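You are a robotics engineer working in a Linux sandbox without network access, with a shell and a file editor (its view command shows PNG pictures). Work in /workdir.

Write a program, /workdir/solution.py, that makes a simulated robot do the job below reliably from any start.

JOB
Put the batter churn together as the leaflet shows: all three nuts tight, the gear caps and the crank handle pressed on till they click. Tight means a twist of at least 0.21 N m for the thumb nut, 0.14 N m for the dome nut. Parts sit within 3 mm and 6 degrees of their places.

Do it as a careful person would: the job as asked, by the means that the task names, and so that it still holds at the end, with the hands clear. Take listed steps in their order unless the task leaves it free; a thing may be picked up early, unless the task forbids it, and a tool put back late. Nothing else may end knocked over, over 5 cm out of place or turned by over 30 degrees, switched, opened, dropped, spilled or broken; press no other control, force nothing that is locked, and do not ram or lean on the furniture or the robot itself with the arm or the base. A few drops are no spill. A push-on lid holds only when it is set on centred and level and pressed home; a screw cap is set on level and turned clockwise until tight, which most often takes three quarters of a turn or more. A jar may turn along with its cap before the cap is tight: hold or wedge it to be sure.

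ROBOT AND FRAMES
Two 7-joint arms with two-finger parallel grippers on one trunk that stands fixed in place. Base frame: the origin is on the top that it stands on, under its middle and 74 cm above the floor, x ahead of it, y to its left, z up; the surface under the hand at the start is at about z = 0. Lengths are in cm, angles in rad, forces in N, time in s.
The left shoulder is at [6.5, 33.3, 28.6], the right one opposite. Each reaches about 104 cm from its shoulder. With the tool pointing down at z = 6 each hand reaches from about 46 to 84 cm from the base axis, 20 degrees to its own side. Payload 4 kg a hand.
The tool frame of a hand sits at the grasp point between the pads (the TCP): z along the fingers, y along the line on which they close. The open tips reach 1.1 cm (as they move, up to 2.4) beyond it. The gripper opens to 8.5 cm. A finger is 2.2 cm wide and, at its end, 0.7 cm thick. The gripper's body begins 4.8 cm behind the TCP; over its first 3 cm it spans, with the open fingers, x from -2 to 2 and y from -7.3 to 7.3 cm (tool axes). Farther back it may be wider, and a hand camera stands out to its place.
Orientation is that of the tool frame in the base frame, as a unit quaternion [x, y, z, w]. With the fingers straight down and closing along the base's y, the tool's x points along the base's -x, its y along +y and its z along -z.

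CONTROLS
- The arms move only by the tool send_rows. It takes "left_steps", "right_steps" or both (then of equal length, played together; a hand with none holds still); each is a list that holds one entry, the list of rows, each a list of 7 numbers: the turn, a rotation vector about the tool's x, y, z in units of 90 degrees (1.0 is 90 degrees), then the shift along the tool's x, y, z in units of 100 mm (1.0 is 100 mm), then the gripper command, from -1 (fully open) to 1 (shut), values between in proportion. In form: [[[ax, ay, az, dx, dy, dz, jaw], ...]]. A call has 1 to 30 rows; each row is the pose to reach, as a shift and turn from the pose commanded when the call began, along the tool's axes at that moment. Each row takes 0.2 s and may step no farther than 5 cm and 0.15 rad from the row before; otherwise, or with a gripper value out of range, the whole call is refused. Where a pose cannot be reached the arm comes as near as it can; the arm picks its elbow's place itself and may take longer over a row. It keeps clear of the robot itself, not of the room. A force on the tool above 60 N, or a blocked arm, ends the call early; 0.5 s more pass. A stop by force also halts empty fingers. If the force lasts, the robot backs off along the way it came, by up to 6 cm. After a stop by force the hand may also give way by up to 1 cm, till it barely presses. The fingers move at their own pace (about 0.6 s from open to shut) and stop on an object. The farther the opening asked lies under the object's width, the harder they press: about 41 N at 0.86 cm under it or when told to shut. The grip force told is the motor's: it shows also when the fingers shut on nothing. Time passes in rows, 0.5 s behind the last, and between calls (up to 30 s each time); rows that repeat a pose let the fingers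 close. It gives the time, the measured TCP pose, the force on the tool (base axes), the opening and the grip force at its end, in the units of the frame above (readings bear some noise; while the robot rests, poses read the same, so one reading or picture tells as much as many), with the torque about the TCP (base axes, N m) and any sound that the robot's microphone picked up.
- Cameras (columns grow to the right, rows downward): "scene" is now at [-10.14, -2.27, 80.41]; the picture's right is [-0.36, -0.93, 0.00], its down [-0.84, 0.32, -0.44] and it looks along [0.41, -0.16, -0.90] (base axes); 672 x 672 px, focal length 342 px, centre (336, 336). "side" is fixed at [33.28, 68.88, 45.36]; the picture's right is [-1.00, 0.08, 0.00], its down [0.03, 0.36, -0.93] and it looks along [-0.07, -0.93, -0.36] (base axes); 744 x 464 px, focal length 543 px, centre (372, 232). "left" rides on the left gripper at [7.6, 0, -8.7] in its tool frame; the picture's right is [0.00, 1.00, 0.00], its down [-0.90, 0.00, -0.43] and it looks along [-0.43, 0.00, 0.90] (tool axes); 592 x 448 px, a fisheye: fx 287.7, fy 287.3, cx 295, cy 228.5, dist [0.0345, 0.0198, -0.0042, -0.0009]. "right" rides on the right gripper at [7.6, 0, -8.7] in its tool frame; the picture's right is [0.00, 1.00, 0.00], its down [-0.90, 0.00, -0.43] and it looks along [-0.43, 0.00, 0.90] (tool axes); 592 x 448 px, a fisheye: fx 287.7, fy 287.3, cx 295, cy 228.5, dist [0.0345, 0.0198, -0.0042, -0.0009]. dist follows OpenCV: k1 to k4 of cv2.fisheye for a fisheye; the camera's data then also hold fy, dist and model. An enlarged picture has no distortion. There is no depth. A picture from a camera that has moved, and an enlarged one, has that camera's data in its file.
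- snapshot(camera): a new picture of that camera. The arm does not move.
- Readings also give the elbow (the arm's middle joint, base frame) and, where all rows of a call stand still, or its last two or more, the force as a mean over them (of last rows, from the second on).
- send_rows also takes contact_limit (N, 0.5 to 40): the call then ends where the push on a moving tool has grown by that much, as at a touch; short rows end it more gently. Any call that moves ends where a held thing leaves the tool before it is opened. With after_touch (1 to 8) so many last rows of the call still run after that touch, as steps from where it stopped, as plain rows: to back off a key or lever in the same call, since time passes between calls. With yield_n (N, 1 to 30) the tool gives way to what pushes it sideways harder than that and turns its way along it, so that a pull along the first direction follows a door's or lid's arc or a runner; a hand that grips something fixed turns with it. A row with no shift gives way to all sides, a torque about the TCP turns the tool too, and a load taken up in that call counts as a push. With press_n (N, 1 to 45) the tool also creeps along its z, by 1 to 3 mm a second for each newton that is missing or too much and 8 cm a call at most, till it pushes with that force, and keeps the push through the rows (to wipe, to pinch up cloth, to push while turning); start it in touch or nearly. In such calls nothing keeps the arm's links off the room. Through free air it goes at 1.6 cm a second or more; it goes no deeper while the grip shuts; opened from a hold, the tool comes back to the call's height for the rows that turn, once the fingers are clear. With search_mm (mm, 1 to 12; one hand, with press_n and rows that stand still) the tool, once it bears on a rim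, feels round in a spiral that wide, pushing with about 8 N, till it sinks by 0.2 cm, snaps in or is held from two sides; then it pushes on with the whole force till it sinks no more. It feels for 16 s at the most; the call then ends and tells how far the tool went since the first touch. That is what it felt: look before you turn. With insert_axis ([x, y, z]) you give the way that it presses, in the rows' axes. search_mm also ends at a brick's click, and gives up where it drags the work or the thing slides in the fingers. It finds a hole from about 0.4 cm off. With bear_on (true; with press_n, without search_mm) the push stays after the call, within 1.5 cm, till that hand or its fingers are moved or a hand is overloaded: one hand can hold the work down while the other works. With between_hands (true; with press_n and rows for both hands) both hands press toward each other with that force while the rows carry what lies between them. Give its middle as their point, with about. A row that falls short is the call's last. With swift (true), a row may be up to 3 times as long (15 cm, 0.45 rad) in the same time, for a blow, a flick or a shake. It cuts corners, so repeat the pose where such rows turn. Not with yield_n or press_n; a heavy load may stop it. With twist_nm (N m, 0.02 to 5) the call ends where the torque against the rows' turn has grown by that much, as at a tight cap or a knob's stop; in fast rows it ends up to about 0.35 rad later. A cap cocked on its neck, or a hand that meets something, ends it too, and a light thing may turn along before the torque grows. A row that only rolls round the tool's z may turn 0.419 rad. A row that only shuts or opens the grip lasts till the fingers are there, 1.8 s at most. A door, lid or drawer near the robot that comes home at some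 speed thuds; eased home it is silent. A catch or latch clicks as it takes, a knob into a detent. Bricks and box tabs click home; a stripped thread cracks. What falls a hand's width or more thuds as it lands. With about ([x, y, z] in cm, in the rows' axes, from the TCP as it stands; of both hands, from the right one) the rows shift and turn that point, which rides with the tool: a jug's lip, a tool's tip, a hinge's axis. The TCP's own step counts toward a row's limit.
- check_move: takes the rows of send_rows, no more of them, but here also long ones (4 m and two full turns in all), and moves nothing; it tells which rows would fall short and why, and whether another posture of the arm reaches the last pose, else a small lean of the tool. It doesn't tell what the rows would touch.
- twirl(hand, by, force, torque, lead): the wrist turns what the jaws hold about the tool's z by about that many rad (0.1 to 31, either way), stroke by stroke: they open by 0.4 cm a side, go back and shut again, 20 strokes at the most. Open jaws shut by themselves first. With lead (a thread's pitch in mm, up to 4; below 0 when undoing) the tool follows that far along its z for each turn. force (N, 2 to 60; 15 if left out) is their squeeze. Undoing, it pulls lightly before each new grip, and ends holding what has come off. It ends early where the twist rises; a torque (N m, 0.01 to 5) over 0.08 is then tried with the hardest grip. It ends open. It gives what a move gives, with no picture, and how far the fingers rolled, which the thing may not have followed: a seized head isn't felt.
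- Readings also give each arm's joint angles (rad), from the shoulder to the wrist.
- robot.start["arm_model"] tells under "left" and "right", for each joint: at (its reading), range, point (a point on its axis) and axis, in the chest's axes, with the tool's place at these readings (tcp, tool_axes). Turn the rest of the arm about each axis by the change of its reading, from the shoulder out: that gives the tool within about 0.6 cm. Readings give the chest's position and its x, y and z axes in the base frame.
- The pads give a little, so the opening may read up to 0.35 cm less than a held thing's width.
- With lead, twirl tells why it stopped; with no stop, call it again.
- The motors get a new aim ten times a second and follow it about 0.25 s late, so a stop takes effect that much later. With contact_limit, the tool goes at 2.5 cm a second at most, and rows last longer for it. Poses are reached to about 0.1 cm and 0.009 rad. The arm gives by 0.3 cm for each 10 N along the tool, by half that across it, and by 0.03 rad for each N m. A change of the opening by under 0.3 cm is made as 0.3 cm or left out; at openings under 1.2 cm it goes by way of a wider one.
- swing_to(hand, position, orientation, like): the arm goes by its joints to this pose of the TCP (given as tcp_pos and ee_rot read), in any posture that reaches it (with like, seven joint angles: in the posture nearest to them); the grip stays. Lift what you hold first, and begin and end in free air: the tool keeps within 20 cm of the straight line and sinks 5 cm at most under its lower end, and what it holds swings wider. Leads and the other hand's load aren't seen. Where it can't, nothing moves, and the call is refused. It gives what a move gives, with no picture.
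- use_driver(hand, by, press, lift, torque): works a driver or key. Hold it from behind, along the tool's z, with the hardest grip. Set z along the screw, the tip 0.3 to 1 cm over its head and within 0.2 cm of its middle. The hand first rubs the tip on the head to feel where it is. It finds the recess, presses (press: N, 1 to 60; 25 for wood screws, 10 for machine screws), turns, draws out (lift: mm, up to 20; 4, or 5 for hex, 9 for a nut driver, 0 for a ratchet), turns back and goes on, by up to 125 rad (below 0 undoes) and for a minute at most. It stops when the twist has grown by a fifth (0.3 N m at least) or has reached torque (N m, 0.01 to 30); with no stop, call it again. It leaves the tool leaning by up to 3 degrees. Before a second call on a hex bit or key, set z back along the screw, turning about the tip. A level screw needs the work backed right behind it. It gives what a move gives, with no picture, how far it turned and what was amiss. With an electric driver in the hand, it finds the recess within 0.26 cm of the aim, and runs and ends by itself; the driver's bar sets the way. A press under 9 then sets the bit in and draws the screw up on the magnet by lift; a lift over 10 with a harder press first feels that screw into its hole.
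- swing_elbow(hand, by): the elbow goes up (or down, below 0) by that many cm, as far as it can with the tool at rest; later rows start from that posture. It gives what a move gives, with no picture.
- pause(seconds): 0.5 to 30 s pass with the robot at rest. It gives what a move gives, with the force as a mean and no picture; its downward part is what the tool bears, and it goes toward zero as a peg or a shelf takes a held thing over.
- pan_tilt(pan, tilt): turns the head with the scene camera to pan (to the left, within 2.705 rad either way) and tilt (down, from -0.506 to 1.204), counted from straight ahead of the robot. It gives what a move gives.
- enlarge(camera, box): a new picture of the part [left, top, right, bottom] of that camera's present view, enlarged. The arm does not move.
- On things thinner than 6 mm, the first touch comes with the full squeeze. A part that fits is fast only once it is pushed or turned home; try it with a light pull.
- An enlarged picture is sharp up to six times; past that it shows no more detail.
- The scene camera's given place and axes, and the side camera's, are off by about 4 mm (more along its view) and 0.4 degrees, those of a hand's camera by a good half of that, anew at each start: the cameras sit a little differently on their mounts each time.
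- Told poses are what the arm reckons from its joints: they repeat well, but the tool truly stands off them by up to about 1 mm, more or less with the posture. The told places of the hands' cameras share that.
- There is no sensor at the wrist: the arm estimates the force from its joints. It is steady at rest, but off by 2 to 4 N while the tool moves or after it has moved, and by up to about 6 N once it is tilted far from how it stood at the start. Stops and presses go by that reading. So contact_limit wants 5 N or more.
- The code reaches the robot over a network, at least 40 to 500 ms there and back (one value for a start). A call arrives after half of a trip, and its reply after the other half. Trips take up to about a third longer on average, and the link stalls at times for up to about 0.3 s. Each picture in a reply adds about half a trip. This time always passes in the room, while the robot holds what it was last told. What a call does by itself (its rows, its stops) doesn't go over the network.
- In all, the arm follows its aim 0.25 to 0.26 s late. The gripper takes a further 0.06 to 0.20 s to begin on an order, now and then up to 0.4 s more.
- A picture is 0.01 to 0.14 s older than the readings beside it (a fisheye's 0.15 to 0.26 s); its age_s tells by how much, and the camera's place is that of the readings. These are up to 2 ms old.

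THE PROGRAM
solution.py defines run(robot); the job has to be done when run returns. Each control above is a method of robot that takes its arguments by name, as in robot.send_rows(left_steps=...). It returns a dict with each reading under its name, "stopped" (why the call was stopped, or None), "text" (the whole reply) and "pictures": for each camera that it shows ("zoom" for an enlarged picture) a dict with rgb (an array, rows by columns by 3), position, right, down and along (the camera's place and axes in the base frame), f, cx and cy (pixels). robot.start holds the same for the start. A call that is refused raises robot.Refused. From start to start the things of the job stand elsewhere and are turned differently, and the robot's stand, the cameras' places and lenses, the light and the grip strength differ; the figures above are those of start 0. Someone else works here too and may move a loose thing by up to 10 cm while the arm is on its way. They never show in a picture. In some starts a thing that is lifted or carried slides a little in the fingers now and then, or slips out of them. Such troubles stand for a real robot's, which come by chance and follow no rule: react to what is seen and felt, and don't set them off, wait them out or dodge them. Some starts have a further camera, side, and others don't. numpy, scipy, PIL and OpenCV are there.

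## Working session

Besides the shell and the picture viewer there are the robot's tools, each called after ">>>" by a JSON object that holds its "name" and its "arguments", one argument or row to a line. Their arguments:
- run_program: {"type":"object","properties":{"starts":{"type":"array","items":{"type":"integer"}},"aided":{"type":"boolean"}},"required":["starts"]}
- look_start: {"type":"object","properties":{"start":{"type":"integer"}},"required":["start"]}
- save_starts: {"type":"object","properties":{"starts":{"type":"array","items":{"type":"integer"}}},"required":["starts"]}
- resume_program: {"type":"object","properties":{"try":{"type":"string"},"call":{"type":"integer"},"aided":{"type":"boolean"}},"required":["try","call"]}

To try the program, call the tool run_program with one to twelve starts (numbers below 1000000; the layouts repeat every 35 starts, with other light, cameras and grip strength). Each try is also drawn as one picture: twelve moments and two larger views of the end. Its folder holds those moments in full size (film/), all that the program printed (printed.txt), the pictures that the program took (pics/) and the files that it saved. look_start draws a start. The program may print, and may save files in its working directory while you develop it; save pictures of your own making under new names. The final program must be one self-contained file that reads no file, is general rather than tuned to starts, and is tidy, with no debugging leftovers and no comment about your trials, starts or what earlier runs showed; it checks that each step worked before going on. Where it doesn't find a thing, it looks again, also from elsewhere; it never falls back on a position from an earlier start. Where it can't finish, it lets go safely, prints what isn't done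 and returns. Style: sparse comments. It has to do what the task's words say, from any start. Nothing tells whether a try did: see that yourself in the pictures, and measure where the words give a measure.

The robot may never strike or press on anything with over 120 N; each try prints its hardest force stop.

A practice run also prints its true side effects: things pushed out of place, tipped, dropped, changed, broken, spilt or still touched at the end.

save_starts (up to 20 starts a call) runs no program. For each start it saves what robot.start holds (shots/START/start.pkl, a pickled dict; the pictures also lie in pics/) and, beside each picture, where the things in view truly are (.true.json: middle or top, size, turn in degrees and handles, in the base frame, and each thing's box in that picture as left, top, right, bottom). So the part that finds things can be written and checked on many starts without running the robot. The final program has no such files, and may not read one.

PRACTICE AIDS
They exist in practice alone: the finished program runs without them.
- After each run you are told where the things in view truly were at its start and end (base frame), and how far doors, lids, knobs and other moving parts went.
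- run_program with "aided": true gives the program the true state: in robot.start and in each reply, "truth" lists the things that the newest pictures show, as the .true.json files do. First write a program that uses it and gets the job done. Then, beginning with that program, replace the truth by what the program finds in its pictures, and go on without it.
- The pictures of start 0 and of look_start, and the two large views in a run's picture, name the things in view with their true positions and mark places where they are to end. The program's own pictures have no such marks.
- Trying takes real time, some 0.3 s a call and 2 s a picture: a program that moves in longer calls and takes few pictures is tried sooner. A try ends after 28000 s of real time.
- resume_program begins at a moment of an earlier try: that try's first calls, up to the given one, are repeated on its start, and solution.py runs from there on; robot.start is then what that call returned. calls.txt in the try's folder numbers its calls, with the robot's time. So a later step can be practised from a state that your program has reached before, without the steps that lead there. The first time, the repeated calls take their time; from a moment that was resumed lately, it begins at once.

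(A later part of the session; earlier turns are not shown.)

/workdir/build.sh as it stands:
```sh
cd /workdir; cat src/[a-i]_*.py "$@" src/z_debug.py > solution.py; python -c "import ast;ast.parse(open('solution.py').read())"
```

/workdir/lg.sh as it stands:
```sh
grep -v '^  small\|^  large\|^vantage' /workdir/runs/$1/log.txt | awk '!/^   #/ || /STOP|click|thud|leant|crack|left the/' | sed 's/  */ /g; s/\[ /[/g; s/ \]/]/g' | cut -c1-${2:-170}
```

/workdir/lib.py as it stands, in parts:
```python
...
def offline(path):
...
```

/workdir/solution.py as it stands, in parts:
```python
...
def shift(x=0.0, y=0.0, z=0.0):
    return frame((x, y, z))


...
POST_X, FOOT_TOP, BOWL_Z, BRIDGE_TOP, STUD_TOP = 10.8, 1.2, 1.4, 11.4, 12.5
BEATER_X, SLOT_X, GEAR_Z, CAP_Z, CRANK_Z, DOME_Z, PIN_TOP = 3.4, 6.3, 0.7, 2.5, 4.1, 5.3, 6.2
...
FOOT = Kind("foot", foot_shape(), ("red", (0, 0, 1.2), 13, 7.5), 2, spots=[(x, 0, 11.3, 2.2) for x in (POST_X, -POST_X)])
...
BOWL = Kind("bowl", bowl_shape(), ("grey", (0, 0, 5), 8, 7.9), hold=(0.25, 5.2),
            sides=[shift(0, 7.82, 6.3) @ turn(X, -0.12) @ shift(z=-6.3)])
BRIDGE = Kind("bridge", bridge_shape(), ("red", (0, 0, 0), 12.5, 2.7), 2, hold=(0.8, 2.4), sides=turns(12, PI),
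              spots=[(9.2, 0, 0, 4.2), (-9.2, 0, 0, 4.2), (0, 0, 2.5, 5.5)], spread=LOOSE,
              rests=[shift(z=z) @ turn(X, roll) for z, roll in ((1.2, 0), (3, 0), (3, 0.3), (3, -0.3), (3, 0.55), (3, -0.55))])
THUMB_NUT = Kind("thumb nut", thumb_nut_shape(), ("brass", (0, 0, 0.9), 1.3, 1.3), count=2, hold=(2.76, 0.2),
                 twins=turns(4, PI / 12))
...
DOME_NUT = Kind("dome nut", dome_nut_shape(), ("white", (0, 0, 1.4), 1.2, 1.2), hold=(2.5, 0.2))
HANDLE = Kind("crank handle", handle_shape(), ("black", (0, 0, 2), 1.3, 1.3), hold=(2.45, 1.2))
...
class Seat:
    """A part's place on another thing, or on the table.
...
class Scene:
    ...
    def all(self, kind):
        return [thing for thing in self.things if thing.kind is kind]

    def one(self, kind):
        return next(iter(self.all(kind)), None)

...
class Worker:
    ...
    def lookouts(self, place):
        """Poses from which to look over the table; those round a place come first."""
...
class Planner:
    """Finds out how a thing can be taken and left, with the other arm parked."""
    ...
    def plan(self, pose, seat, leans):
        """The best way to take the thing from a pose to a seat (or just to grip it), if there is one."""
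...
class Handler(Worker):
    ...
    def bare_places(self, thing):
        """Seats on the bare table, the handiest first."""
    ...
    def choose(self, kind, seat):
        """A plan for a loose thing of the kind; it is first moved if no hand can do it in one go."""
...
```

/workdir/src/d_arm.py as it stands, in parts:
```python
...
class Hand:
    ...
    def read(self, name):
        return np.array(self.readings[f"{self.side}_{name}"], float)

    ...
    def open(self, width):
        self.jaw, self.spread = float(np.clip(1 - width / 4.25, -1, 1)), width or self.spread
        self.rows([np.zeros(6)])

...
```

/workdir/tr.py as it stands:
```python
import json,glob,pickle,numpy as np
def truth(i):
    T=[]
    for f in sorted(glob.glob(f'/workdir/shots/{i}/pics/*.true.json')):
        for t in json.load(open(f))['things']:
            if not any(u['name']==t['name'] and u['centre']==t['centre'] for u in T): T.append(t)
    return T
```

```bash
cd /workdir; cat src/h_job.py
```

```text
# ---------------------------------------------------------------- picking and placing

APPROACH_SLACK, RELEASE_SLACK, HOME = 1.7, 0.9, 0.28
OFFSETS = np.array([(x, y, z) for x, y, _ in lattice(7, 3.5) if np.hypot(x, y) < 8 for z in (0, 1.5, 3, 5.5, 8.5, 12)])
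STILL = np.zeros((8, 6))

Plan = collections.namedtuple("Plan", "cost hand thing grasp")


def raised(pose, height):
    return shift(z=height) @ pose


def backed(kind, tool):
    """The tool drawn back till its fingers are off a part."""
    return tool @ shift(z=min(-1.5, kind.lowest - kind.top - 0.7))


def matched(pose, like, keys):
    """The pose turned about its z, as far as the part's symmetry allows, to lie nearest to another."""
    angle = yaw_of(inverse(pose) @ like)
    return pose @ turn(UP, angle - wrap(angle, 2 * PI / keys) if keys else angle)


def differs(a, b, distance, angle):
    change = six_of(inverse(a) @ b)
    return np.linalg.norm(change[:3]) > distance or np.linalg.norm(change[3:]) > angle


class Planner:
    """Finds out how a thing can be taken and left, with the other arm parked."""

    def __init__(self, worker, thing):
        self.thing, self.kind, self.known, self.chance = thing, thing.kind, {}, worker.chance
        self.spaces = {hand: Space(worker.scene, hand, [thing], hand.other.linkage.solve(worker.parking(hand.other)))
                       for hand in worker.hands}

    def easiest(self, hand, poses, grasp, slack, rise):
        """The cost of the best tool pose for a grasp on the thing in one of some poses, and that tool pose."""
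        key = hand.side, poses[0].tobytes(), grasp.tobytes(), slack
        if key in self.known:
        space, options, opening, best = self.spaces[hand], [], self.kind.width + slack, (np.inf, None)
        for pose, twin in itertools.product(poses, self.kind.symmetries):
            tool = pose @ twin @ grasp
            joints = hand.linkage.solve(tool, 0.35) if tool[2, 2] < -0.25 else None
            if joints is not None:
                lean = PI - tilt_of(tool)
                cost = 1.2 * lean + 0.6 * lean ** 2 + 3 * tool[2, 1] ** 2 + 0.12 * joints[6] ** 2 + 0.1 * joints[4] ** 2
                options.append((cost + self.chance(), tool, joints))
        for cost, tool, joints in sorted(options, key=lambda option: option[0]):
            if cost >= best[0]:
                break
            gap = space.gap(joints, opening, tool)
            for pose in (backed(self.kind, tool), raised(tool, rise)):
                if gap > 0.1:
                    gap = min(gap, space.reach(pose, opening)[1])
            cost += 3 * max(0, 1.0 - gap) ** 2 + 12 * max(0, 0.4 - gap)
            if gap > 0.1 and cost < best[0]:
                best = cost, tool
        self.known[key] = best
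        return best

    def leaving(self, hand, grasp, seat):
        return self.easiest(hand, [seat.pose @ way for way in seat.ways], grasp, RELEASE_SLACK, seat.entry + 3)

    def plan(self, pose, seat, leans):
        """The best way to take the thing from a pose to a seat (or just to grip it), if there is one."""
        kind, best = self.kind, None
        level = pose if kind.keys or tilt_of(pose) < 0.3 else along(pose[:3, 3], pose[:3, 2], UP)
        rise = next(iter(self.spaces.values())).way_out(apply(pose, kind.shape.cloud))
        for lean, hand, side in itertools.product(leans, self.spaces, kind.sides):
            if best and best.cost < 1.2 * abs(lean) * (1 + pose[2, 2]):
                continue
            grasp = side @ pinch(kind.width, kind.lowest, lean)
            cost, tool = self.easiest(hand, [level], grasp, APPROACH_SLACK, rise)
            if tool is not None:
                cost += 0.5 * (lean < 0) + (self.leaving(hand, grasp, seat)[0] if seat else 0)
                if cost < (best.cost if best else np.inf):
                    best = Plan(cost, hand, self.thing, inverse(pose) @ tool)
        return best


class Handler(Worker):
    def stations(self, hand, hover, points, opening, without, height):
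        """A far tool pose, about that much over the hover, and a near one, from which the points show in two directions."""
        space, cover, middle = Space(self.scene, hand), self.scene.cover(without, points.mean(0)), points.mean(0)
        screen = finger_shape(opening) + (hand.load.kind.shape.moved(hand.grip) if hand.load else Shape())
        eye, options = hand.mount[:3, 3], []
        for offset in OFFSETS:
            pose = frame(offset) @ hover
            local = apply(inverse(pose), points)
            seen = hand.lens.shows(local, 25) & ~screen.hides(local, eye, -0.1) & ~cover.hides(points, apply(pose, eye))
            options.append((seen.mean() + 0.3 * self.chance(), offset, unit(apply(pose, eye) - middle), pose))

        def best(merit, toward):
            for option in sorted(options, key=lambda option: merit(*option[:3]), reverse=True):
                if space.reach(option[3], opening, hand.load_points)[1] > 0.5 or not option[1].any():
                    if space.straight(option[3], toward, opening, hand.load_points) > least:
                        return option
            raise Trouble("there is no room to look")

        least = min(0.3, space.reach(hover, opening, hand.load_points)[1] - 0.1)
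        near = best(lambda seen, offset, sight: seen - 0.035 * np.linalg.norm(offset), hover)
        far = best(lambda seen, offset, sight: seen + min(np.arccos(min(1, sight @ near[2])), 0.6) + 0.3 * sight[2]
                   + 0.12 * min(offset[2], height) - 0.015 * np.linalg.norm(offset), near[3])
        return far[3], near[3]

    def approach(self, plan):
        """Looks at a thing from two places and brings the open fingers round it; returns the pose meant for the tool."""
        hand, thing, kind = plan.hand, plan.thing, plan.thing.kind
        expected, opening = thing.pose, kind.width + APPROACH_SLACK
        self.park(hand.other)
        far, near = self.stations(hand, backed(kind, expected @ plan.grasp), apply(expected, kind.outline.edges[::4, 0]),
                                  opening, [thing], 5.5)
        hand.open(opening)
        self.travel(hand, far)
        if thing.fitted and self.track(hand):
            raise Trouble("the churn has moved")
        cover, level = self.scene.cover([thing], thing.middle), kind.spread is FLAT and tilt_of(expected) < 0.05
        views = hand.inspect(expected, kind.spots + (0, 0, 0, 0.8))
        fit = recognise(kind, views, [expected], 1.2, 0.2, cover)
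        dbg('far', kind.name, views and views[0].n, round(fit.score, 2), fit.count, six_of(inverse(expected) @ fit.pose))
        if fit.score < Scene.LIKELY:
            raise Lost(thing, "is not where it was")
        if differs(expected, matched(fit.pose, expected, kind.keys), 1.0, 0.25):
            thing.pose = fit.pose
            raise Trouble(f"the {kind.name} has moved")
        hand.move(frame(fit.pose[:3, 3] - expected[:3, 3]) @ near)
        views += hand.inspect(fit.pose, kind.spots)
        height = self.scene.floor(fit.pose[:3, 3]) if expected[2, 3] < 1 else expected[2, 3]
        prior = upright((*fit.pose[:2, 3], height), yaw_of(fit.pose)) if level else fit.pose
        fit = Fit(kind.shape, views, fit.pose, FLAT if level else LOOSE, 0.3, cover, prior)
        dbg('near', views[-1].n, round(fit.score, 2), fit.count, fit.pose[:3, 3], 'tilt', round(tilt_of(fit.pose), 3))
        if fit.score < Scene.LIKELY:
            raise Lost(thing, "is not where it was")
        thing.pose = fit.pose
        tool = matched(fit.pose, expected, kind.keys) @ plan.grasp
        hand.move(backed(kind, tool))
        if hand.move(tool, 0.4, contact_limit=9):
            raise Trouble(f"the fingers met something at the {kind.name}")
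        return tool

    def take(self, plan):
        hand, thing, tool = plan.hand, plan.thing, self.approach(plan)
        hand.open(0)
        dbg('grip', hand.opening)
        if abs(hand.opening - thing.kind.width) > min(0.45, 0.6 * thing.kind.width):
            raise Trouble(f"the {thing.kind.name} is not rightly in the fingers")
        hand.load, hand.grip = thing, shift(y=-(inverse(hand.pose) @ tool)[1, 3]) @ inverse(hand.pose) @ thing.pose
        self.lift(hand)
        self.gauge(hand)

    def lift(self, hand):
        if hand.move(raised(hand.aim, Space(self.scene, hand).way_out(apply(hand.pose, hand.load_points))), 0.5, contact_limit=20):
            raise Trouble(f"the {hand.load.kind.name} is caught")

    @staticmethod
    def gauge(hand):
        """Measures how the load sits in the fingers; a change is believed only where it fits clearly better."""
        kind, pads = hand.load.kind, hand.pose @ shift(z=1.5)
        views = hand.inspect(hand.pose @ hand.grip, kind.spots + (0, 0, 0, 0.3))
        shape = kind.shape.moved(shift(z=-1.5) @ hand.grip)
        fits = [Fit(shape, views, pads, (0.01, 0.03, 0.005, 0.003, 0.002, 0.01), 0.1),
                Fit(shape, views, pads, (0.1, 0.06, 0.02, 0.02, 0.03, 0.04), 0.25),
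                locate(shape, views, [pads @ turn(Y, pitch) for pitch in np.linspace(-0.4, 0.4, 21)],
                       lattice(1.0, 0.1, (pads[:3, 0], pads[:3, 2])), 0.1, (0.15, 0.06, 0.1, 0.02, 0.05, 0.04), keep=5)]
        fit = fits[np.argmax([fit.score - doubt for fit, doubt in zip(fits, (0, 0.04, 0.14))])]
        dbg('held', views[0].n, [round(f.score, 2) for f in fits], fits.index(fit), six_of(inverse(pads) @ fit.pose) * 10)
        if fit.score < 0.3:
            raise Trouble(f"the {kind.name} has shifted in the fingers")
        hand.grip = inverse(hand.pose) @ fit.pose @ shift(z=-1.5) @ hand.grip

    def track(self, hand):
        """Checks where the churn stands now; returns whether it has moved."""
        foot, view = self.scene.one(FOOT), hand.glance()
        parts = [thing for thing in self.scene.things if thing.fitted]
        large = [thing for thing in parts if thing.kind in LARGE]
        shape = sum((thing.body for thing in parts if thing in large or thing.kind is THUMB_NUT), Shape()).moved(inverse(foot.pose))
        for thing in parts:
            shape.solids += [] if thing in large else thing.body.moved(inverse(foot.pose)).solids
        if hand.load:
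            view.screen = view.screen + hand.load.kind.shape.moved(hand.pose @ hand.grip)
        spread = (0.5, 0.5, 0.05, 0.002, 0.002, 0.05)
        fit = Fit(shape, [view], foot.pose, spread, 0.5)
        if fit.score < 0.45:
            poses = [frame(spot) @ foot.pose @ turn(UP, yaw) for spot in lattice(8, 8) for yaw in np.arange(-PI / 2, PI / 2, 0.08)]
            fit = max(fit, locate(shape, [view], poses, lattice(4, 0.5), 0.5, spread, keep=5), key=lambda fit: fit.score)
        dbg('track', view.n, round(fit.score, 2), fit.count, six_of(inverse(foot.pose) @ fit.pose) * 10)
        if fit.score < 0.33:
            raise Trouble("the churn does not show")
        before = foot.pose
        motion = upright((*fit.pose[:2, 3], before[2, 3]), yaw_of(fit.pose)) @ inverse(before)
        for thing in parts:
            thing.pose = motion @ thing.pose
        return differs(before, foot.pose, 0.5, 0.04)

    def respin(self, hand, thing):
        """Measures how a fitted part that spins freely stands now; returns whether it has turned."""
        kind, before = thing.kind, thing.pose
        views = hand.inspect(before, kind.spots)
        poses = [before @ turn(UP, yaw) for yaw in np.arange(-1, 1, 1 / 40) * PI / kind.folds]
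        fit = locate(kind.shape, views, poses, lattice(0.2, 0.1), 0.1, (0.1, 0.1, 0.03, 0.02, 0.05, 0.05),
                     self.scene.cover([thing, hand.load]) + hand.load.kind.shape.moved(hand.pose @ hand.grip))
        dbg('respin', views and views[0].n, round(fit.score, 2), fit.count, six_of(inverse(before) @ fit.pose) * 10)
        if fit.score > 0.3:
            thing.pose = frame(before[:3, 3], fit.pose[:3, :3]) if kind is CRANK else upright(before[:3, 3], yaw_of(fit.pose))
        return differs(before, thing.pose, 1, 0.15)

    def line_up(self, hand, seat):
        """Brings the load over its seat; returns the load's pose once seated."""
        thing, kind = hand.load, hand.load.kind
        marks = seat.marks.edges[:, 0]
        marks = marks[(np.linalg.norm(marks[:, None] - seat.spots[:, :3], axis=-1) < 0.7 * seat.spots[:, 3]).any(1)]
        top = max(part.pose[2, 3] + part.kind.top for part in self.scene.things if part.fitted)
        for _ in range(4):
            before, goal = seat.pose, Planner(self, thing).leaving(hand, inverse(hand.grip), seat)[1]
            if goal is None:
                break
            sitting, hover = inverse(before) @ goal @ hand.grip, raised(goal, seat.entry + 0.6)
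            far, near = self.stations(hand, hover, apply(before, marks[::len(marks) // 40 + 1]), hand.opening,
                                      [thing, seat.host], max(3, top + 1.5 - apply(hover, hand.load_points)[:, 2].min()))
            self.travel(hand, far)
            if self.track(hand) or seat.host.kind in SMALL and self.respin(hand, seat.host):
                continue
            place = seat.pose
            views = hand.inspect(place, seat.spots)
            hand.move(frame(place[:3, 3] - before[:3, 3]) @ near, 1.5)
            views += hand.inspect(place, seat.spots)
            for view in views:
                view.screen = view.screen + kind.shape.moved(view.tool @ hand.grip)
            fit = locate(seat.marks, views, [place], lattice(0.42, 0.06), 0.06, (0.3, 0.3, 0.08, 0.002, 0.002, 0.05),
                         self.scene.cover([thing, seat.host], place[:3, 3]))
            dbg('seat', views[0].n, round(fit.score, 2), fit.count, six_of(inverse(place) @ fit.pose) * 10)
            if fit.score < 0.33:
                continue
            seated, grip = fit.pose @ sitting, hand.grip
            hand.move(raised(seated @ inverse(grip), seat.entry + 0.6), 1.0)
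            self.gauge(hand)
            if not differs(inverse(grip), inverse(hand.grip), 0.3, 0.06):
                hand.settle(raised(seated @ inverse(hand.grip), seat.entry + 0.35))
                return seated
        raise Trouble(f"the {kind.name} cannot be brought over its place")

    @staticmethod
    def lower(hand, goal, height, pace, limit=7):
        """Goes straight down to a height over the goal; returns whether it touched something before."""
        return hand.pose[2, 3] > goal[2, 3] + height + 0.05 and hand.move(raised(goal, height), pace, contact_limit=limit)

    def insert(self, hand, goal, seat):
        """Lowers the load into its seat, feeling for the way in if it is held up; returns whether it is home."""
        hand.heard, down = "", (-goal[2, :3]).tolist()
        legs = [(seat.entry - 1.2, 0.09), (1.5, 0.35)] * (seat.entry > 3) + [(-0.3, 0.09)]
        any(self.lower(hand, goal, height, pace) for height, pace in legs)
        dbg('lowered', round(hand.pose[2, 3] - goal[2, 3], 2), (hand.pose - goal)[:2, 3] * 10)
        for _ in range(2):
            height = hand.pose[2, 3] - goal[2, 3]
            if height > seat.play:
                hand.rows(STILL, press_n=10, search_mm=3, insert_axis=down)
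                dbg('searched', round(hand.pose[2, 3] - goal[2, 3], 2), (hand.pose - goal)[:2, 3] * 10)
                if hand.pose[2, 3] - goal[2, 3] > height - 0.15:
                    break
        if hand.pose[2, 3] - goal[2, 3] > seat.play:
            return False
        for force in (16, 25, 36) * seat.clicks:
            if not hand.clicked:
                hand.rows(STILL, press_n=force, insert_axis=down)
        return hand.clicked or not seat.clicks

    @staticmethod
    def let_go(hand):
        thing, hand.load = hand.load, None
        thing.pose = hand.pose @ hand.grip
        hand.open(thing.kind.width + RELEASE_SLACK)
        hand.move(backed(thing.kind, hand.aim) @ shift(z=-1), 0.8)

    def confirm(self, hand, thing, seated):
        """Looks whether a part sits as meant; if not, notes how it does sit."""
        kind, cover = thing.kind, self.scene.cover([thing], thing.middle)
        views = hand.inspect(seated, kind.spots)
        tries = [seated @ turn(UP, yaw) @ turn(Y, sag) for yaw in (0, -0.1, 0.1) for sag in (0, 0.1)[:1 + (kind is CRANK)]]
        fit = max((Fit(kind.shape, views, pose, (0.06, 0.06, 0.2, 0.02, 0.02, 0.06), 0.3, cover) for pose in tries),
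                  key=lambda fit: fit.score)
        dbg('confirm', views[0].n, round(fit.score, 2), fit.count, six_of(inverse(seated) @ fit.pose) * 10, fit.pose[:3, 3])
        if fit.score > 0.33 and np.linalg.norm((fit.pose - seated)[:3, 3]) < 0.33 and tilt_of(fit.pose) < 0.14:
            return fit.pose
        tries = [raised(seated, z) @ turn(heading(k * PI / 4), tilt) for z in np.arange(0, 2.5, 0.4)
                 for k, tilt in [(0, 0), *itertools.product(range(8), (0.1, 0.25))]]
        thing.pose = locate(kind.shape, views, tries, lattice(0.6, 0.2), 0.2, LOOSE, cover, 6).pose
        raise Trouble(f"the {kind.name} does not sit in its place")

    def bare_places(self, thing):
        """Seats on the bare table, the handiest first."""
        kind, (far, right) = thing.kind, self.scene.walls
        others = cKDTree(np.r_[self.scene.points([thing]), self.scene.clutter][:, :2])
        spots = lattice(60, 3) + (36, 0, 0)
        spots = spots[(spots[:, 0] > 17) & (spots[:, 0] < far - 8) & (abs(spots[:, 1] - right - 60) < 50)]
        room = others.query(spots[:, :2])[0] - kind.radius
        tray = self.scene.one(TRAY)
        if tray:
            room[(abs(apply(inverse(tray.pose), spots)[:, :2]) < TRAY.size).all(1)] = 0
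        order = np.argsort(np.linalg.norm(spots - (thing.middle + (38, 0, 0)) / 2, axis=1) - 3 * np.minimum(room, 8))
        for spot in spots[order][room[order] > 2][:60:2]:
            for way in turns(2 if kind.rest[2, 2] > 0.9 else 8):
                yield Seat(None, frame(spot - apply(way @ kind.rest, kind.middle) * (1, 1, 0)) @ way @ kind.rest)

    def set_down(self, hand, places=()):
        """Lays the load on the table: at one of these places, or else wherever there is room."""
        planner = Planner(self, hand.load)
        for place in itertools.chain(places, self.bare_places(hand.load)):
            goal = planner.leaving(hand, inverse(hand.grip), place)[1]
            if goal is None or cKDTree(self.scene.clutter).query(place.pose[:3, 3])[0] < 3:
                continue
            goal = raised(goal, -apply(goal, hand.load_points)[:, 2].min())
            self.travel(hand, raised(goal, 3.5))
            self.lower(hand, goal, 1.5, 0.4) or self.lower(hand, goal, -0.15, 0.1, 6)
            if hand.pose[2, 3] - goal[2, 3] < 0.7:
                return self.let_go(hand)
            self.scene.clutter = np.r_[self.scene.clutter, apply(goal, hand.load_points)]
            self.lift(hand)
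        raise Trouble(f"there is no room to put the {hand.load.kind.name} down")

    def choose(self, kind, seat):
        """A plan for a loose thing of the kind; it is first moved if no hand can do it in one go."""
        planners = [Planner(self, thing) for thing in self.scene.loose(kind)]
        plans = [plan for plan in (planner.plan(planner.thing.pose, seat, kind.leans) for planner in planners) if plan]
        if plans:
            return min(plans, key=lambda plan: plan.cost)
        options = []
        for planner in planners:
            for place in self.bare_places(planner.thing):
                second = planner.plan(place.pose, seat, kind.leans)
                first = second and planner.plan(planner.thing.pose, place, kind.leans + (-1.5,))
                if first:
                    options.append((first.cost + second.cost, first, place))
                    if len(options) % 6 == 0:
                        break
        if not options:
            raise Trouble(f"no hand can bring the {kind.name} to its place")
        cost, first, place = min(options, key=lambda option: option[0])
        dbg('===== stage', kind.name, first.hand.side, round(first.cost, 2), round(cost, 2), first.thing.middle, place.pose[:3, 3])
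        self.take(first)
        self.set_down(first.hand, [place])
        plan = Planner(self, first.thing).plan(first.thing.pose, seat, kind.leans)
        if not plan:
            raise Trouble(f"the {kind.name} lies awkwardly")
        return plan

    def fit(self, kind, seat):
        """Takes a part and puts it into its seat."""
        if not self.scene.loose(kind):
            self.explore(kind)
        plan = self.choose(kind, seat)
        hand, thing = plan.hand, plan.thing
        dbg('=====', kind.name, hand.side, round(plan.cost, 2), 'lean', round(PI - tilt_of(plan.grasp), 2), thing.middle)
        self.take(plan)
        for _ in range(3):
            seated = self.line_up(hand, seat)
            if self.insert(hand, seated @ inverse(hand.grip), seat):
                break
            self.lift(hand)
        else:
            raise Trouble(f"the {kind.name} does not go home")
        self.let_go(hand)
        found = seated if seat.clicks else self.confirm(hand, thing, seated)
        thing.pose = upright((*(found if kind is BRIDGE else seat.pose)[:2, 3], seat.pose[2, 3]), yaw_of(found))
        thing.fitted, thing.score = True, 1.0
        return thing
```

```bash
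cd /workdir; sh build.sh; ls runs | tail -3; cat > o1.py <<'E'
exec(open('lib.py').read())
import time
w=offline('009/ck_calib.pkl') if False else None
import glob
print(glob.glob('runs/*/ck_*.pkl'))
E
python o1.py
```

```text
017_start0
018_start0
019_start0
['runs/015_start0/ck_beater1.pkl', 'runs/017_start0/ck_gear0.pkl', 'runs/017_start0/ck_cap0.pkl', 'runs/017_start0/ck_large.pkl', 'runs/017_start0/ck_gear1.pkl', 'runs/017_start0/ck_crank.pkl', 'runs/017_start0/ck_cap1.pkl', 'runs/017_start0/ck_beater-1.pkl', 'runs/009_start0/ck_calib.pkl', 'runs/011_start0/ck_touch.pkl', 'runs/011_start0/ck_nut1.pkl', 'runs/014_start0/ck_nut-1.pkl', 'runs/014_start0/ck_wiper1.pkl', 'runs/014_start0/ck_wiper-1.pkl', 'runs/010_start0/ck_bowl.pkl', 'runs/010_start0/ck_bridge.pkl', 'runs/013_start0/ck_nut1.pkl']
```

```bash
cd /workdir; cat > o1.py <<'E'
exec(open('lib.py').read())
import time
w=offline('009_start0/ck_calib.pkl')
foot=w.scene.one(FOOT); foot.fitted=True
t=time.time()
p=w.choose(BOWL,Seat(foot,shift(z=BOWL_Z),1.0,FOOT.spots)); print(p.cost,p.hand.side,time.time()-t)
w=offline('017_start0/ck_crank.pkl')
print([(t.kind.name,t.fitted) for t in w.scene.things])
br=w.scene.one(BRIDGE)
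t=time.time()
p=w.choose(DOME_NUT,Seat(br,shift(z=DOME_Z+0.6),0.35,[(0,0,-0.2,1.8)])); print(p.cost,p.hand.side,time.time()-t)
n=w.scene.all(THUMB_NUT)[0]
p=Planner(w,n).plan(n.pose,None,(0,)); print(p.cost,p.hand.side,time.time()-t)
print(len(list(w.bare_places(w.scene.one(HANDLE)))),time.time()-t)
print([(h.side,p[:3,3]) for h,p in w.lookouts(np.array([30,0,0.]))],time.time()-t)
E
python o1.py; python -m pyflakes solution.py 2>&1 | head
```

```text
0.3871492197917553 left 0.3429896831512451
[('leaflet', False), ('foot', True), ('bridge', True), ('bowl', True), ('tray', False), ('beater', True), ('beater', True), ('rack', False), ('crank arm', True), ('thumb nut', True), ('thumb nut', True), ('large gear', True), ('crank handle', False), ('gear cap', True), ('gear cap', True), ('dome nut', False), ('wiper', True), ('wiper', True), ('small gear', True), ('small gear', True)]
6.989693059607635 right 1.276963233947754
0.9101885106644486 left 1.7393989562988281
60 1.7471888065338135
[('right', array([25.88, -5.66, 34.  ])), ('right', array([35.78, -3.95, 34.  ])), ('right', array([24.46,  4.28, 34.  ])), ('left', array([31., 10., 34.])), ('left', array([30., 12., 34.])), ('right', array([ 30., -14.,  34.])), ('right', array([ 30., -29.,  34.])), ('right', array([ 30., -30.,  34.])), ('left', array([30., 32., 34.])), ('right', array([ 44., -30.,  34.])), ('left', array([42., 34., 34.])), ('left', array([30., 46., 34.])), ('right', array([ 32., -48.,  34.])), ('right', array([ 46., -58.,  34.])), ('right', array([ 18., -60.,  34.]))] 3.2573914527893066
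python3.13: No module named pyflakes
```

>>> {"name": "run_program", "arguments": {
  "starts": [0,1,2,3],
  "aided": true
}}

```text
start 0: the program ran to its end; ended at 389 s after 174 calls; force stops 0; side effects: mx bowl is still touched; picture: runs/020_start0/film.png
truly, at the start (base frame, cm): churn foot middle [26.6, -16.4, 6.3], turned 82.0 degrees; steel mixing bowl middle [46.1, 12.8, 3.8], turned -68.0 degrees; churn bridge middle [18.4, 11.5, 4.1], turned -150.0 degrees; wire beater middle [44.0, -14.0, 1.8], turned 98.0 degrees; bowl wiper middle [44.5, -54.1, 5.3], turned -88.0 degrees; small gear middle [26.2, -43.6, 1.3], turned -105.0 degrees; wire beater middle [43.2, -28.0, 1.8], turned 133.0 degrees; bowl wiper middle [44.7, -59.6, 5.3], turned -88.0 degrees; small gear middle [24.7, -49.0, 1.3], turned -105.0 degrees; large gear middle [31.3, -56.8, 2.7], turned -105.0 degrees; crank arm middle [26.8, -64.9, 1.7], turned -105.0 degrees; gear cap middle [31.3, -44.9, 1.1], turned -105.0 degrees; thumb nut middle [23.3, -54.4, 1.0], turned -105.0 degrees; gear cap middle [30.0, -49.8, 1.1], turned -105.0 degrees; thumb nut middle [21.8, -60.0, 1.0], turned -105.0 degrees; crank handle middle [20.4, -65.5, 2.2], turned -105.0 degrees
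truly, at the end (base frame, cm): churn foot middle [26.6, -16.4, 6.3], turned 82.0 degrees; steel mixing bowl middle [41.3, 27.1, 48.0], turned -76.0 degrees; churn bridge middle [18.4, 11.5, 4.1], turned -150.0 degrees; wire beater middle [44.0, -14.0, 1.8], turned 98.0 degrees; bowl wiper middle [44.5, -54.1, 5.3], turned -88.0 degrees; small gear middle [26.2, -43.6, 1.3], turned -105.0 degrees; wire beater middle [43.2, -28.0, 1.8], turned 133.0 degrees; bowl wiper middle [44.7, -59.6, 5.3], turned -88.0 degrees; small gear middle [24.7, -49.0, 1.3], turned -105.0 degrees; large gear middle [31.3, -56.8, 2.7], turned -105.0 degrees; crank arm middle [26.8, -64.9, 1.7], turned -105.0 degrees; gear cap middle [31.3, -44.9, 1.1], turned -105.0 degrees; thumb nut middle [23.3, -54.4, 1.0], turned -105.0 degrees; gear cap middle [30.0, -49.8, 1.1], turned -105.0 degrees; thumb nut middle [21.8, -60.0, 1.0], turned -105.0 degrees; crank handle middle [20.4, -65.5, 2.2], turned -105.0 degrees
Trouble: the arm was stopped on its way
Trouble: there is no room to put the bowl down
Trouble: there is no room to put the bowl down
Trouble: there is no room to put the bowl down
Trouble: there is no room to put the bowl down
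Trouble: there is no room to put the bowl down
Trouble: there is no room to put the bowl down
Stopped, as it went wrong 7 times. Not done: bowl, bridge, thumb nuts, wipers, beaters, small gears, gear caps, large gear, crank arm, dome nut, crank handle.
Trouble: there is no room to put the bowl down
Trouble: there is no room to put the bowl down
Trouble: there is no room to put the bowl down
Trouble: there is no room to put the bowl down
Trouble: there is no room to put the bowl down
Trouble: there is no room to put the bowl down
Trouble: there is no room to put the bowl down
The hands could not be parked.

start 1: the program ran to its end; ended at 385 s after 172 calls; force stops 0; side effects: mx bowl is still touched; picture: runs/020_start1/film.png
truly, at the start (base frame, cm): churn foot middle [20.9, 15.5, 6.3], turned 88.0 degrees; steel mixing bowl middle [37.0, 41.3, 3.8], turned -93.0 degrees; churn bridge middle [12.3, 46.0, 4.0], turned -170.0 degrees; wire beater middle [39.5, 14.4, 1.8], turned 67.0 degrees; bowl wiper middle [41.9, -19.8, 5.3], turned -93.0 degrees; small gear middle [22.9, -9.0, 1.3], turned -89.0 degrees; wire beater middle [41.8, 3.1, 1.8], turned 105.0 degrees; bowl wiper middle [41.6, -25.3, 5.3], turned -93.0 degrees; small gear middle [23.0, -14.6, 1.3], turned -89.0 degrees; large gear middle [31.4, -20.4, 2.7], turned -89.0 degrees; crank arm middle [29.2, -29.4, 1.7], turned -89.0 degrees; gear cap middle [28.2, -9.0, 1.1], turned -89.0 degrees; thumb nut middle [23.1, -20.2, 1.0], turned -89.0 degrees; gear cap middle [28.3, -14.0, 1.1], turned -89.0 degrees; thumb nut middle [23.1, -26.0, 1.0], turned -89.0 degrees; crank handle middle [23.2, -31.6, 2.2], turned -89.0 degrees
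truly, at the end (base frame, cm): churn foot middle [20.3, 14.1, 6.3], turned 82.0 degrees; steel mixing bowl middle [24.7, 7.4, 46.0], turned -134.0 degrees; churn bridge middle [12.3, 46.0, 4.0], turned -170.0 degrees; wire beater middle [39.5, 14.4, 1.8], turned 67.0 degrees; bowl wiper middle [41.9, -19.8, 5.3], turned -93.0 degrees; small gear middle [22.9, -9.0, 1.3], turned -89.0 degrees; wire beater middle [41.8, 3.1, 1.8], turned 105.0 degrees; bowl wiper middle [41.6, -25.3, 5.3], turned -93.0 degrees; small gear middle [23.0, -14.6, 1.3], turned -89.0 degrees; large gear middle [31.4, -20.4, 2.7], turned -89.0 degrees; crank arm middle [29.2, -29.4, 1.7], turned -89.0 degrees; gear cap middle [28.2, -9.0, 1.1], turned -89.0 degrees; thumb nut middle [23.1, -20.2, 1.0], turned -89.0 degrees; gear cap middle [28.3, -14.0, 1.1], turned -89.0 degrees; thumb nut middle [23.1, -26.0, 1.0], turned -89.0 degrees; crank handle middle [23.2, -31.6, 2.2], turned -89.0 degrees
Trouble: the bowl is not rightly in the fingers
Trouble: the bowl is not rightly in the fingers
Trouble: the churn does not show
Trouble: there is no room to put the bowl down
Trouble: the arm was stopped on its way
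Trouble: there is no room to put the bowl down
Trouble: there is no room to put the bowl down
Stopped, as it went wrong 7 times. Not done: bowl, bridge, thumb nuts, wipers, beaters, small gears, gear caps, large gear, crank arm, dome nut, crank handle.
Trouble: there is no room to put the bowl down
Trouble: there is no room to put the bowl down
Trouble: there is no room to put the bowl down
Trouble: there is no room to put the bowl down
Trouble: there is no room to put the bowl down
Trouble: there is no room to put the bowl down
Trouble: there is no room to put the bowl down
The hands could not be parked.

start 2: the program ran to its end; ended at 277 s after 165 calls; force stops 0; side effects: none; picture: runs/020_start2/film.png
truly, at the start (base frame, cm): churn foot middle [29.5, 14.5, 6.3], turned 12.0 degrees; steel mixing bowl middle [41.5, 36.8, 3.8], turned -99.0 degrees; churn bridge middle [18.0, 40.5, 4.7], turned -77.0 degrees; wire beater middle [52.3, -16.8, 1.6], turned 145.0 degrees; bowl wiper middle [46.0, -28.2, 5.3], turned -77.0 degrees; small gear middle [24.4, -1.4, 1.3], turned -96.0 degrees; wire beater middle [46.7, -4.7, 1.8], turned -110.0 degrees; bowl wiper middle [47.2, -33.5, 5.3], turned -77.0 degrees; small gear middle [23.8, -6.9, 1.3], turned -96.0 degrees; large gear middle [31.4, -13.7, 2.7], turned -96.0 degrees; crank arm middle [28.2, -22.3, 1.7], turned -96.0 degrees; gear cap middle [29.7, -1.9, 1.1], turned -96.0 degrees; thumb nut middle [23.2, -12.5, 1.0], turned -96.0 degrees; gear cap middle [29.1, -6.9, 1.1], turned -96.0 degrees; thumb nut middle [22.6, -18.3, 1.0], turned -96.0 degrees; crank handle middle [22.0, -23.8, 2.2], turned -96.0 degrees
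truly, at the end (base frame, cm): churn foot middle [29.5, 14.5, 6.3], turned 12.0 degrees; steel mixing bowl middle [34.8, 39.2, 3.8], turned -100.0 degrees; churn bridge middle [18.0, 40.5, 4.7], turned -77.0 degrees; wire beater middle [52.3, -16.8, 1.6], turned 145.0 degrees; bowl wiper middle [46.0, -28.2, 5.3], turned -77.0 degrees; small gear middle [24.4, -1.4, 1.3], turned -96.0 degrees; wire beater middle [46.7, -4.7, 1.8], turned -110.0 degrees; bowl wiper middle [47.2, -33.5, 5.3], turned -77.0 degrees; small gear middle [23.8, -6.9, 1.3], turned -96.0 degrees; large gear middle [31.4, -13.7, 2.7], turned -96.0 degrees; crank arm middle [28.2, -22.3, 1.7], turned -96.0 degrees; gear cap middle [29.7, -1.9, 1.1], turned -96.0 degrees; thumb nut middle [23.2, -12.5, 1.0], turned -96.0 degrees; gear cap middle [29.1, -6.9, 1.1], turned -96.0 degrees; thumb nut middle [22.6, -18.3, 1.0], turned -96.0 degrees; crank handle middle [22.0, -23.8, 2.2], turned -96.0 degrees
Trouble: the bowl is not rightly in the fingers
Trouble: the bowl is not rightly in the fingers
Trouble: the bowl is not where it was
Trouble: the bowl is not rightly in the fingers
Trouble: the bowl is not rightly in the fingers
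Trouble: the bowl is not rightly in the fingers
Trouble: the bowl is not rightly in the fingers
Stopped, as it went wrong 7 times. Not done: bowl, bridge, thumb nuts, wipers, beaters, small gears, gear caps, large gear, crank arm, dome nut, crank handle.

start 3: the program ran to its end; ended at 1924 s after 835 calls; force stops 0; side effects: none; picture: runs/020_start3/film.png
truly, at the start (base frame, cm): churn foot middle [35.7, -18.8, 6.3], turned -122.0 degrees; steel mixing bowl middle [46.2, 13.1, 3.8], turned 100.0 degrees; churn bridge middle [17.4, 13.5, 4.1], turned -50.0 degrees; wire beater middle [46.4, -40.8, 6.6], turned -90.0 degrees; bowl wiper middle [46.4, -54.0, 5.3], turned -90.0 degrees; small gear middle [21.9, -45.8, 1.3], turned -74.0 degrees; wire beater middle [60.0, -56.1, 1.6], turned 175.0 degrees; bowl wiper middle [46.4, -59.5, 5.3], turned -90.0 degrees; small gear middle [23.4, -51.2, 1.3], turned -74.0 degrees; large gear middle [33.0, -54.7, 2.7], turned -74.0 degrees; crank arm middle [33.2, -63.8, 1.7], turned -74.0 degrees; gear cap middle [27.0, -44.4, 1.1], turned -74.0 degrees; thumb nut middle [25.0, -56.6, 1.0], turned -74.0 degrees; gear cap middle [28.4, -49.2, 1.1], turned -74.0 degrees; thumb nut middle [26.5, -62.2, 1.0], turned -74.0 degrees; crank handle middle [28.1, -67.6, 2.2], turned -74.0 degrees
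truly, at the end (base frame, cm): churn foot middle [35.7, -18.9, 6.3], turned -122.0 degrees; steel mixing bowl middle [35.7, -18.9, 5.2], turned 93.0 degrees; churn bridge middle [35.7, -18.9, 13.9], turned -122.0 degrees; wire beater middle [37.6, -16.1, 8.5], turned -10.0 degrees; bowl wiper middle [39.1, -13.5, 8.9], turned 58.0 degrees; small gear middle [33.9, -21.8, 13.0], turned 11.0 degrees; wire beater middle [34.0, -21.8, 8.5], turned -79.0 degrees; bowl wiper middle [32.3, -24.3, 8.9], turned 53.0 degrees; small gear middle [37.5, -16.2, 13.0], turned -10.0 degrees; large gear middle [35.7, -18.9, 14.4], turned 57.0 degrees; crank arm middle [37.1, -16.7, 16.6], turned 57.0 degrees; gear cap middle [37.6, -16.1, 14.6], turned -70.0 degrees; thumb nut middle [41.5, -9.7, 12.0], turned -72.0 degrees; gear cap middle [34.0, -21.8, 14.6], turned -16.0 degrees; thumb nut middle [30.0, -28.0, 12.0], turned -57.0 degrees; crank handle middle [38.9, -13.9, 18.1], turned 17.0 degrees
Trouble: the small gear does not sit in its place
Trouble: the small gear cannot be brought over its place
Trouble: the small gear cannot be brought over its place
The churn is assembled.
```

```bash
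cd /workdir; for s in 0 1 2; do echo == $s; sh lg.sh 020_start$s 200 | head -40; done
```

```text
== 0
calib right [0.2 0.04 -0.02] [1.35 -1.07 4.81] foot [26.61 -16.38 0.] med 0.56 q 0.72
calib left [-0.28 0.03 -0.14] [-2.65 6.69 4.04] foot [26.59 -16.36 -0.] med 0.54 q 0.75
CHECKPOINT calib call 103 real 229
===== bowl left 0.39 lean 0.12 [46.21 12.88 4.58]
far bowl 64 0.46 144 [-0.17 -0.15 -0.03 -0. -0. 0.05]
near 65 0.75 257 [46.06 12.86 0.04] tilt 0.002
grip 0.27
held 66 [0.83, 0.86, 0.86] 0 [0.02 0.02 0. 0.01 0.01 -0.14]
TRUTH steel mixing bowl [46.2, 13.1, 14.4] -67.0 0 -> [30.1, -9.4, 18.7] -113.0 0
track 67 0.59 92 [-114.32 106.65 -0.04 -0. -0. -15.1]
TRUTH steel mixing bowl [30.2, -9.2, 30.7] -113.0 0 -> [12.9, -22.3, 16.1] -122.0 7
 #122 t254 l swing [20.12, -18.26, 18.97] F [24.8, 16.4, 1.2] w 0.53 37.9 the right upper arm leant on something, up to 17 N
TROUBLE the arm was stopped on its way
 #123 t257 l send_ 10r j1.00 {'contact_limit': 20} [20.24, -18.15, 23.04] F [23.0, 14.8, -6.3] w 0.49 38.4 the right upper arm leant on something, up to 28 N
TRUTH steel mixing bowl [13.7, -21.7, 18.1] -122.0 9 -> [39.3, -7.5, 11.3] -85.0 2
 #124 t260 l swing [42.51, -0.21, 15.28] F [0.1, -0.7, -0.8] w 0.27 36.0 the right upper arm leant on something, up to 27 N
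TRUTH steel mixing bowl [39.3, -7.5, 11.3] -85.0 2 -> [50.9, 18.0, 5.2] -46.0 1
 #126 t264 l send_ 6r j1.00 {'contact_limit': 7} [48.92, 25.71, 7.67] F [-0.5, -0.9, -2.2] w 0.27 36.2 STOP row 6 (left hand): touch 
 #129 t271 l send_ 6r j1.00 {'contact_limit': 7} [50.93, 25.99, 7.67] F [0.7, -0.9, -3.4] w 0.27 36.3 STOP row 6 (left hand): touch 
 #132 t280 l send_ 5r j1.00 {'contact_limit': 7} [56.69, 26.74, 7.69] F [-1.1, -1.4, -0.3] w 0.27 36.1 STOP row 5 (left hand): touch 
 #135 t287 l send_ 6r j1.00 {'contact_limit': 7} [53.07, 28.78, 7.69] F [-0.3, -3.5, 0.6] w 0.27 36.5 STOP row 6 (left hand): touch 
TRUTH steel mixing bowl [50.9, 21.0, 8.4] -76.0 1 -> [62.9, 21.0, 5.2] -61.0 1
 #138 t295 l send_ 5r j1.00 {'contact_limit': 7} [62.97, 29.0, 7.7] F [0.9, -1.0, 0.1] w 0.27 36.3 STOP row 5 (left hand): touch 
TRUTH steel mixing bowl [62.9, 21.0, 8.4] -61.0 0 -> [53.0, 22.4, 16.5] -61.0 1
TRUTH steel mixing bowl [53.0, 22.4, 16.5] -61.0 1 -> [62.9, 21.0, 5.2] -61.0 1
 #142 t303 l send_ 5r j1.00 {'contact_limit': 7} [62.99, 29.02, 7.67] F [1.1, -1.3, -0.8] w 0.27 36.1 STOP row 5 (left hand): touch 
TRUTH steel mixing bowl [62.9, 21.0, 8.3] -61.0 0 -> [53.0, 22.5, 16.3] -61.0 1
TRUTH steel mixing bowl [53.0, 22.5, 16.3] -61.0 1 -> [57.0, 30.0, 5.2] -90.0 1
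 #146 t314 l send_ 6r j1.00 {'contact_limit': 7} [60.94, 36.93, 7.69] F [-0.4, -2.8, -1.1] w 0.27 36.1 STOP row 6 (left hand): touch 
 #149 t321 l send_ 6r j1.00 {'contact_limit': 7} [56.98, 38.04, 7.69] F [0.8, -2.2, -0.4] w 0.27 36.3 STOP row 6 (left hand): touch 
TRUTH steel mixing bowl [57.0, 30.0, 8.3] -61.0 0 -> [42.0, 29.9, 5.1] -16.0 1
 #152 t330 l send_ 6r j1.00 {'contact_limit': 7} [36.32, 35.67, 7.67] F [0.9, -2.5, -1.0] w 0.27 35.4 STOP row 6 (left hand): touch 
 #155 t337 l send_ 5r j1.00 {'contact_limit': 7} [37.93, 36.87, 7.69] F [1.1, -2.2, -2.8] w 0.27 35.9 STOP row 5 (left hand): touch 
TRUTH steel mixing bowl [42.0, 30.0, 8.3] -31.0 0 -> [42.0, 26.9, 5.1] -16.0 0
 #158 t344 l send_ 6r j1.00 {'contact_limit': 7} [36.34, 32.65, 7.69] F [-0.8, -1.5, -1.5] w 0.27 36.1 STOP row 6 (left hand): touch 
 #161 t354 l send_ 5r j1.00 {'contact_limit': 7} [43.97, 34.75, 7.69] F [2.0, -2.6, -0.6] w 0.27 36.6 STOP row 5 (left hand): touch 
TROUBLE there is no room to put the bowl down
TROUBLE there is no room to put the bowl down
TROUBLE there is no room to put the bowl down
TROUBLE there is no room to put the bowl down
== 1
calib right [0.15 -0.15 -0.22] [0.16 -0.13 -2.07] foot [21.07 15.47 -0.] med 0.44 q 0.78
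calib left [0.04 0.06 0.58] [2.28 -5.97 2.9] foot [20.89 15.55 0.] med 0.53 q 0.76
CHECKPOINT calib call 80 real 167
===== bowl left 0.46 lean 0.12 [37.16 41.52 4.74]
far bowl 47 0.55 144 [-0.19 -0.31 -0.03 0. -0. 0.04]
near 48 0.75 258 [36.93 41.29 0.05] tilt 0.004
grip 0.48
TROUBLE the bowl is not rightly in the fingers
===== bowl right 0.64 lean 0.12 [36.94 41.28 4.8]
far bowl 49 0.53 144 [0.3 -0.09 -0.03 -0. -0. -0.05]
near 50 0.56 261 [37.25 41.21 -0.03] tilt 0.0
grip 0.48
TROUBLE the bowl is not rightly in the fingers
===== bowl right 0.83 lean 0.19 [37.25 41.21 4.72]
far bowl 51 0.66 140 [0.02 0.05 -0.01 0. 0. 0.1]
near 52 0.66 264 [37.26 41.27 -0.02] tilt 0.002
TRUTH steel mixing bowl [37.0, 41.3, 3.8] -93.0 0 -> [37.2, 41.3, 3.8] -93.0 0
grip 0.27
held 53 [0.74, 0.81, 0.81] 1 [0.1 0.19 -0.02 0.05 0.06 0.01]
TRUTH steel mixing bowl [37.2, 41.3, 8.3] -93.0 1 -> [41.9, 18.9, 20.6] -109.0 6
TRUTH steel mixing bowl [41.9, 18.9, 20.6] -109.0 6 -> [35.4, -7.2, 25.1] -125.0 11
TRUTH steel mixing bowl [35.4, -7.2, 25.1] -125.0 11 -> [13.8, 12.0, 18.7] -92.0 1
track 54 0.51 80 [73.66 -102.88 0.06 -0. 0. 12.39]
TRUTH steel mixing bowl [13.8, 12.0, 18.7] -92.0 1 -> [36.2, 12.5, 23.2] -111.0 0
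TRUTH steel mixing bowl [36.2, 12.5, 23.2] -111.0 0 -> [34.9, 22.5, 15.2] -111.0 0
track 55 0.73 129 [71.54 102.94 -0.05 -0. 0. -12.3]
TRUTH steel mixing bowl [34.9, 22.5, 15.2] -111.0 0 -> [17.4, 8.4, 18.7] -92.0 0
track 56 0.58 78 [111.25 108.89 0.04 -0. -0. 15.4]
TRUTH steel mixing bowl [17.4, 8.4, 18.7] -92.0 0 -> [10.6, 20.0, 15.3] -49.0 1
track 57 0.33 14 [-50.22 -57.72 -0.03 -0. -0. 1.03]
TROUBLE the churn does not show
TRUTH steel mixing bowl [10.4, 19.9, 19.7] -48.0 1 -> [36.9, 18.1, 21.2] -75.0 0
TRUTH steel mixing bowl [36.9, 18.1, 21.2] -75.0 0 -> [35.9, 30.0, 5.2] -75.0 0
 #138 t285 r send_ 6r j1.00 {'contact_limit': 7} [29.51, 25.24, 7.73] F [0.4, 0.0, -3.9] w 0.27 21.7 STOP row 6 (right hand): touch 
 #141 t295 r send_ 6r j1.00 {'contact_limit': 7} [28.65, 33.26, 7.74] F [0.3, 1.5, -2.2] w 0.27 21.7 STOP row 6 (right hand): touch 
TRUTH steel mixing bowl [35.8, 30.0, 8.3] -135.0 0 -> [38.9, 41.9, 5.2] -60.0 0
 #144 t306 r send_ 6r j1.00 {'contact_limit': 7} [34.01, 35.65, 7.73] F [-0.6, 1.8, -2.1] w 0.27 21.3 STOP row 6 (right hand): touch 
 #147 t312 r send_ 6r j1.00 {'contact_limit': 7} [33.94, 35.64, 7.72] F [0.3, 1.2, -3.1] w 0.27 21.1 STOP row 6 (right hand): touch 
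TRUTH steel mixing bowl [38.9, 42.0, 8.4] -60.0 0 -> [39.6, 17.3, 23.0] -82.0 6
TRUTH steel mixing bowl [39.6, 17.3, 23.0] -82.0 6 -> [29.6, -12.6, 25.2] -106.0 11
== 2
calib right [0.09 0.09 0.17] [2.82 -2.57 0.58] foot [29.5 14.51 0.] med 0.61 q 0.71
calib left [0.21 0.01 -0.26] [0.07 2.37 -6.08] foot [29.52 14.55 -0.] med 0.5 q 0.77
CHECKPOINT calib call 79 real 157
===== bowl left 0.41 lean 0.12 [41.53 37.13 4.67]
far bowl 48 0.5 144 [-0.02 -0.33 -0.03 0. -0. -0.05]
near 49 0.64 265 [41.55 36.87 -0.03] tilt 0.002
grip 0.49
TROUBLE the bowl is not rightly in the fingers
===== bowl left 0.64 lean 0.12 [41.55 36.86 4.72]
far bowl 50 0.74 144 [-0.07 -0.02 -0. 0. 0. 0.1]
TRUTH steel mixing bowl [41.5, 36.8, 3.8] -99.0 0 -> [36.2, 38.8, 3.8] -99.0 0
TRUTH steel mixing bowl [36.2, 38.8, 3.8] -99.0 0 -> [35.3, 39.2, 3.8] -99.0 0
near 51 0.51 261 [41.47 36.84 -0.02] tilt 0.001
grip 0.0
TROUBLE the bowl is not rightly in the fingers
===== bowl left 0.69 lean 0.12 [41.47 36.84 4.73]
far bowl 52 0.19 144 [-1.14 -0.14 0. 0. -0. -0.]
TROUBLE the bowl is not where it was
===== bowl right 0.88 lean 0.12 [35.28 39.17 4.75]
far bowl 54 0.67 144 [-0.09 -0.01 -0.01 0. 0. 0.06]
near 55 0.69 276 [35.2 39.15 -0.] tilt 0.002
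grip 0.49
TROUBLE the bowl is not rightly in the fingers
===== bowl right 0.66 lean 0.12 [35.21 39.14 4.75]
far bowl 56 0.68 144 [0.02 -0. -0.02 -0. 0. 0.07]
near 57 0.73 259 [35.21 39.14 0.06] tilt 0.003
TRUTH steel mixing bowl [35.3, 39.2, 3.8] -99.0 0 -> [35.1, 39.3, 3.8] -97.0 0
grip 0.41
TROUBLE the bowl is not rightly in the fingers
===== bowl left 0.64 lean 0.12 [35.22 39.13 4.81]
far bowl 58 0.74 138 [-0.05 0.25 -0.05 -0. -0. 0.06]
near 59 0.69 259 [35.11 39.35 0.02] tilt 0.003
TRUTH steel mixing bowl [35.1, 39.3, 3.8] -97.0 0 -> [35.0, 39.4, 3.8] -99.0 0
grip 0.43
TROUBLE the bowl is not rightly in the fingers
===== bowl left 0.63 lean 0.12 [35.1 39.36 4.77]
far bowl 60 0.51 134 [-0.18 0.05 -0.02 -0. -0. 0.07]
near 61 0.63 277 [34.96 39.38 0.01] tilt 0.005
TRUTH steel mixing bowl [35.0, 39.4, 3.8] -99.0 0 -> [34.8, 39.2, 3.8] -100.0 0
grip 0.41
```

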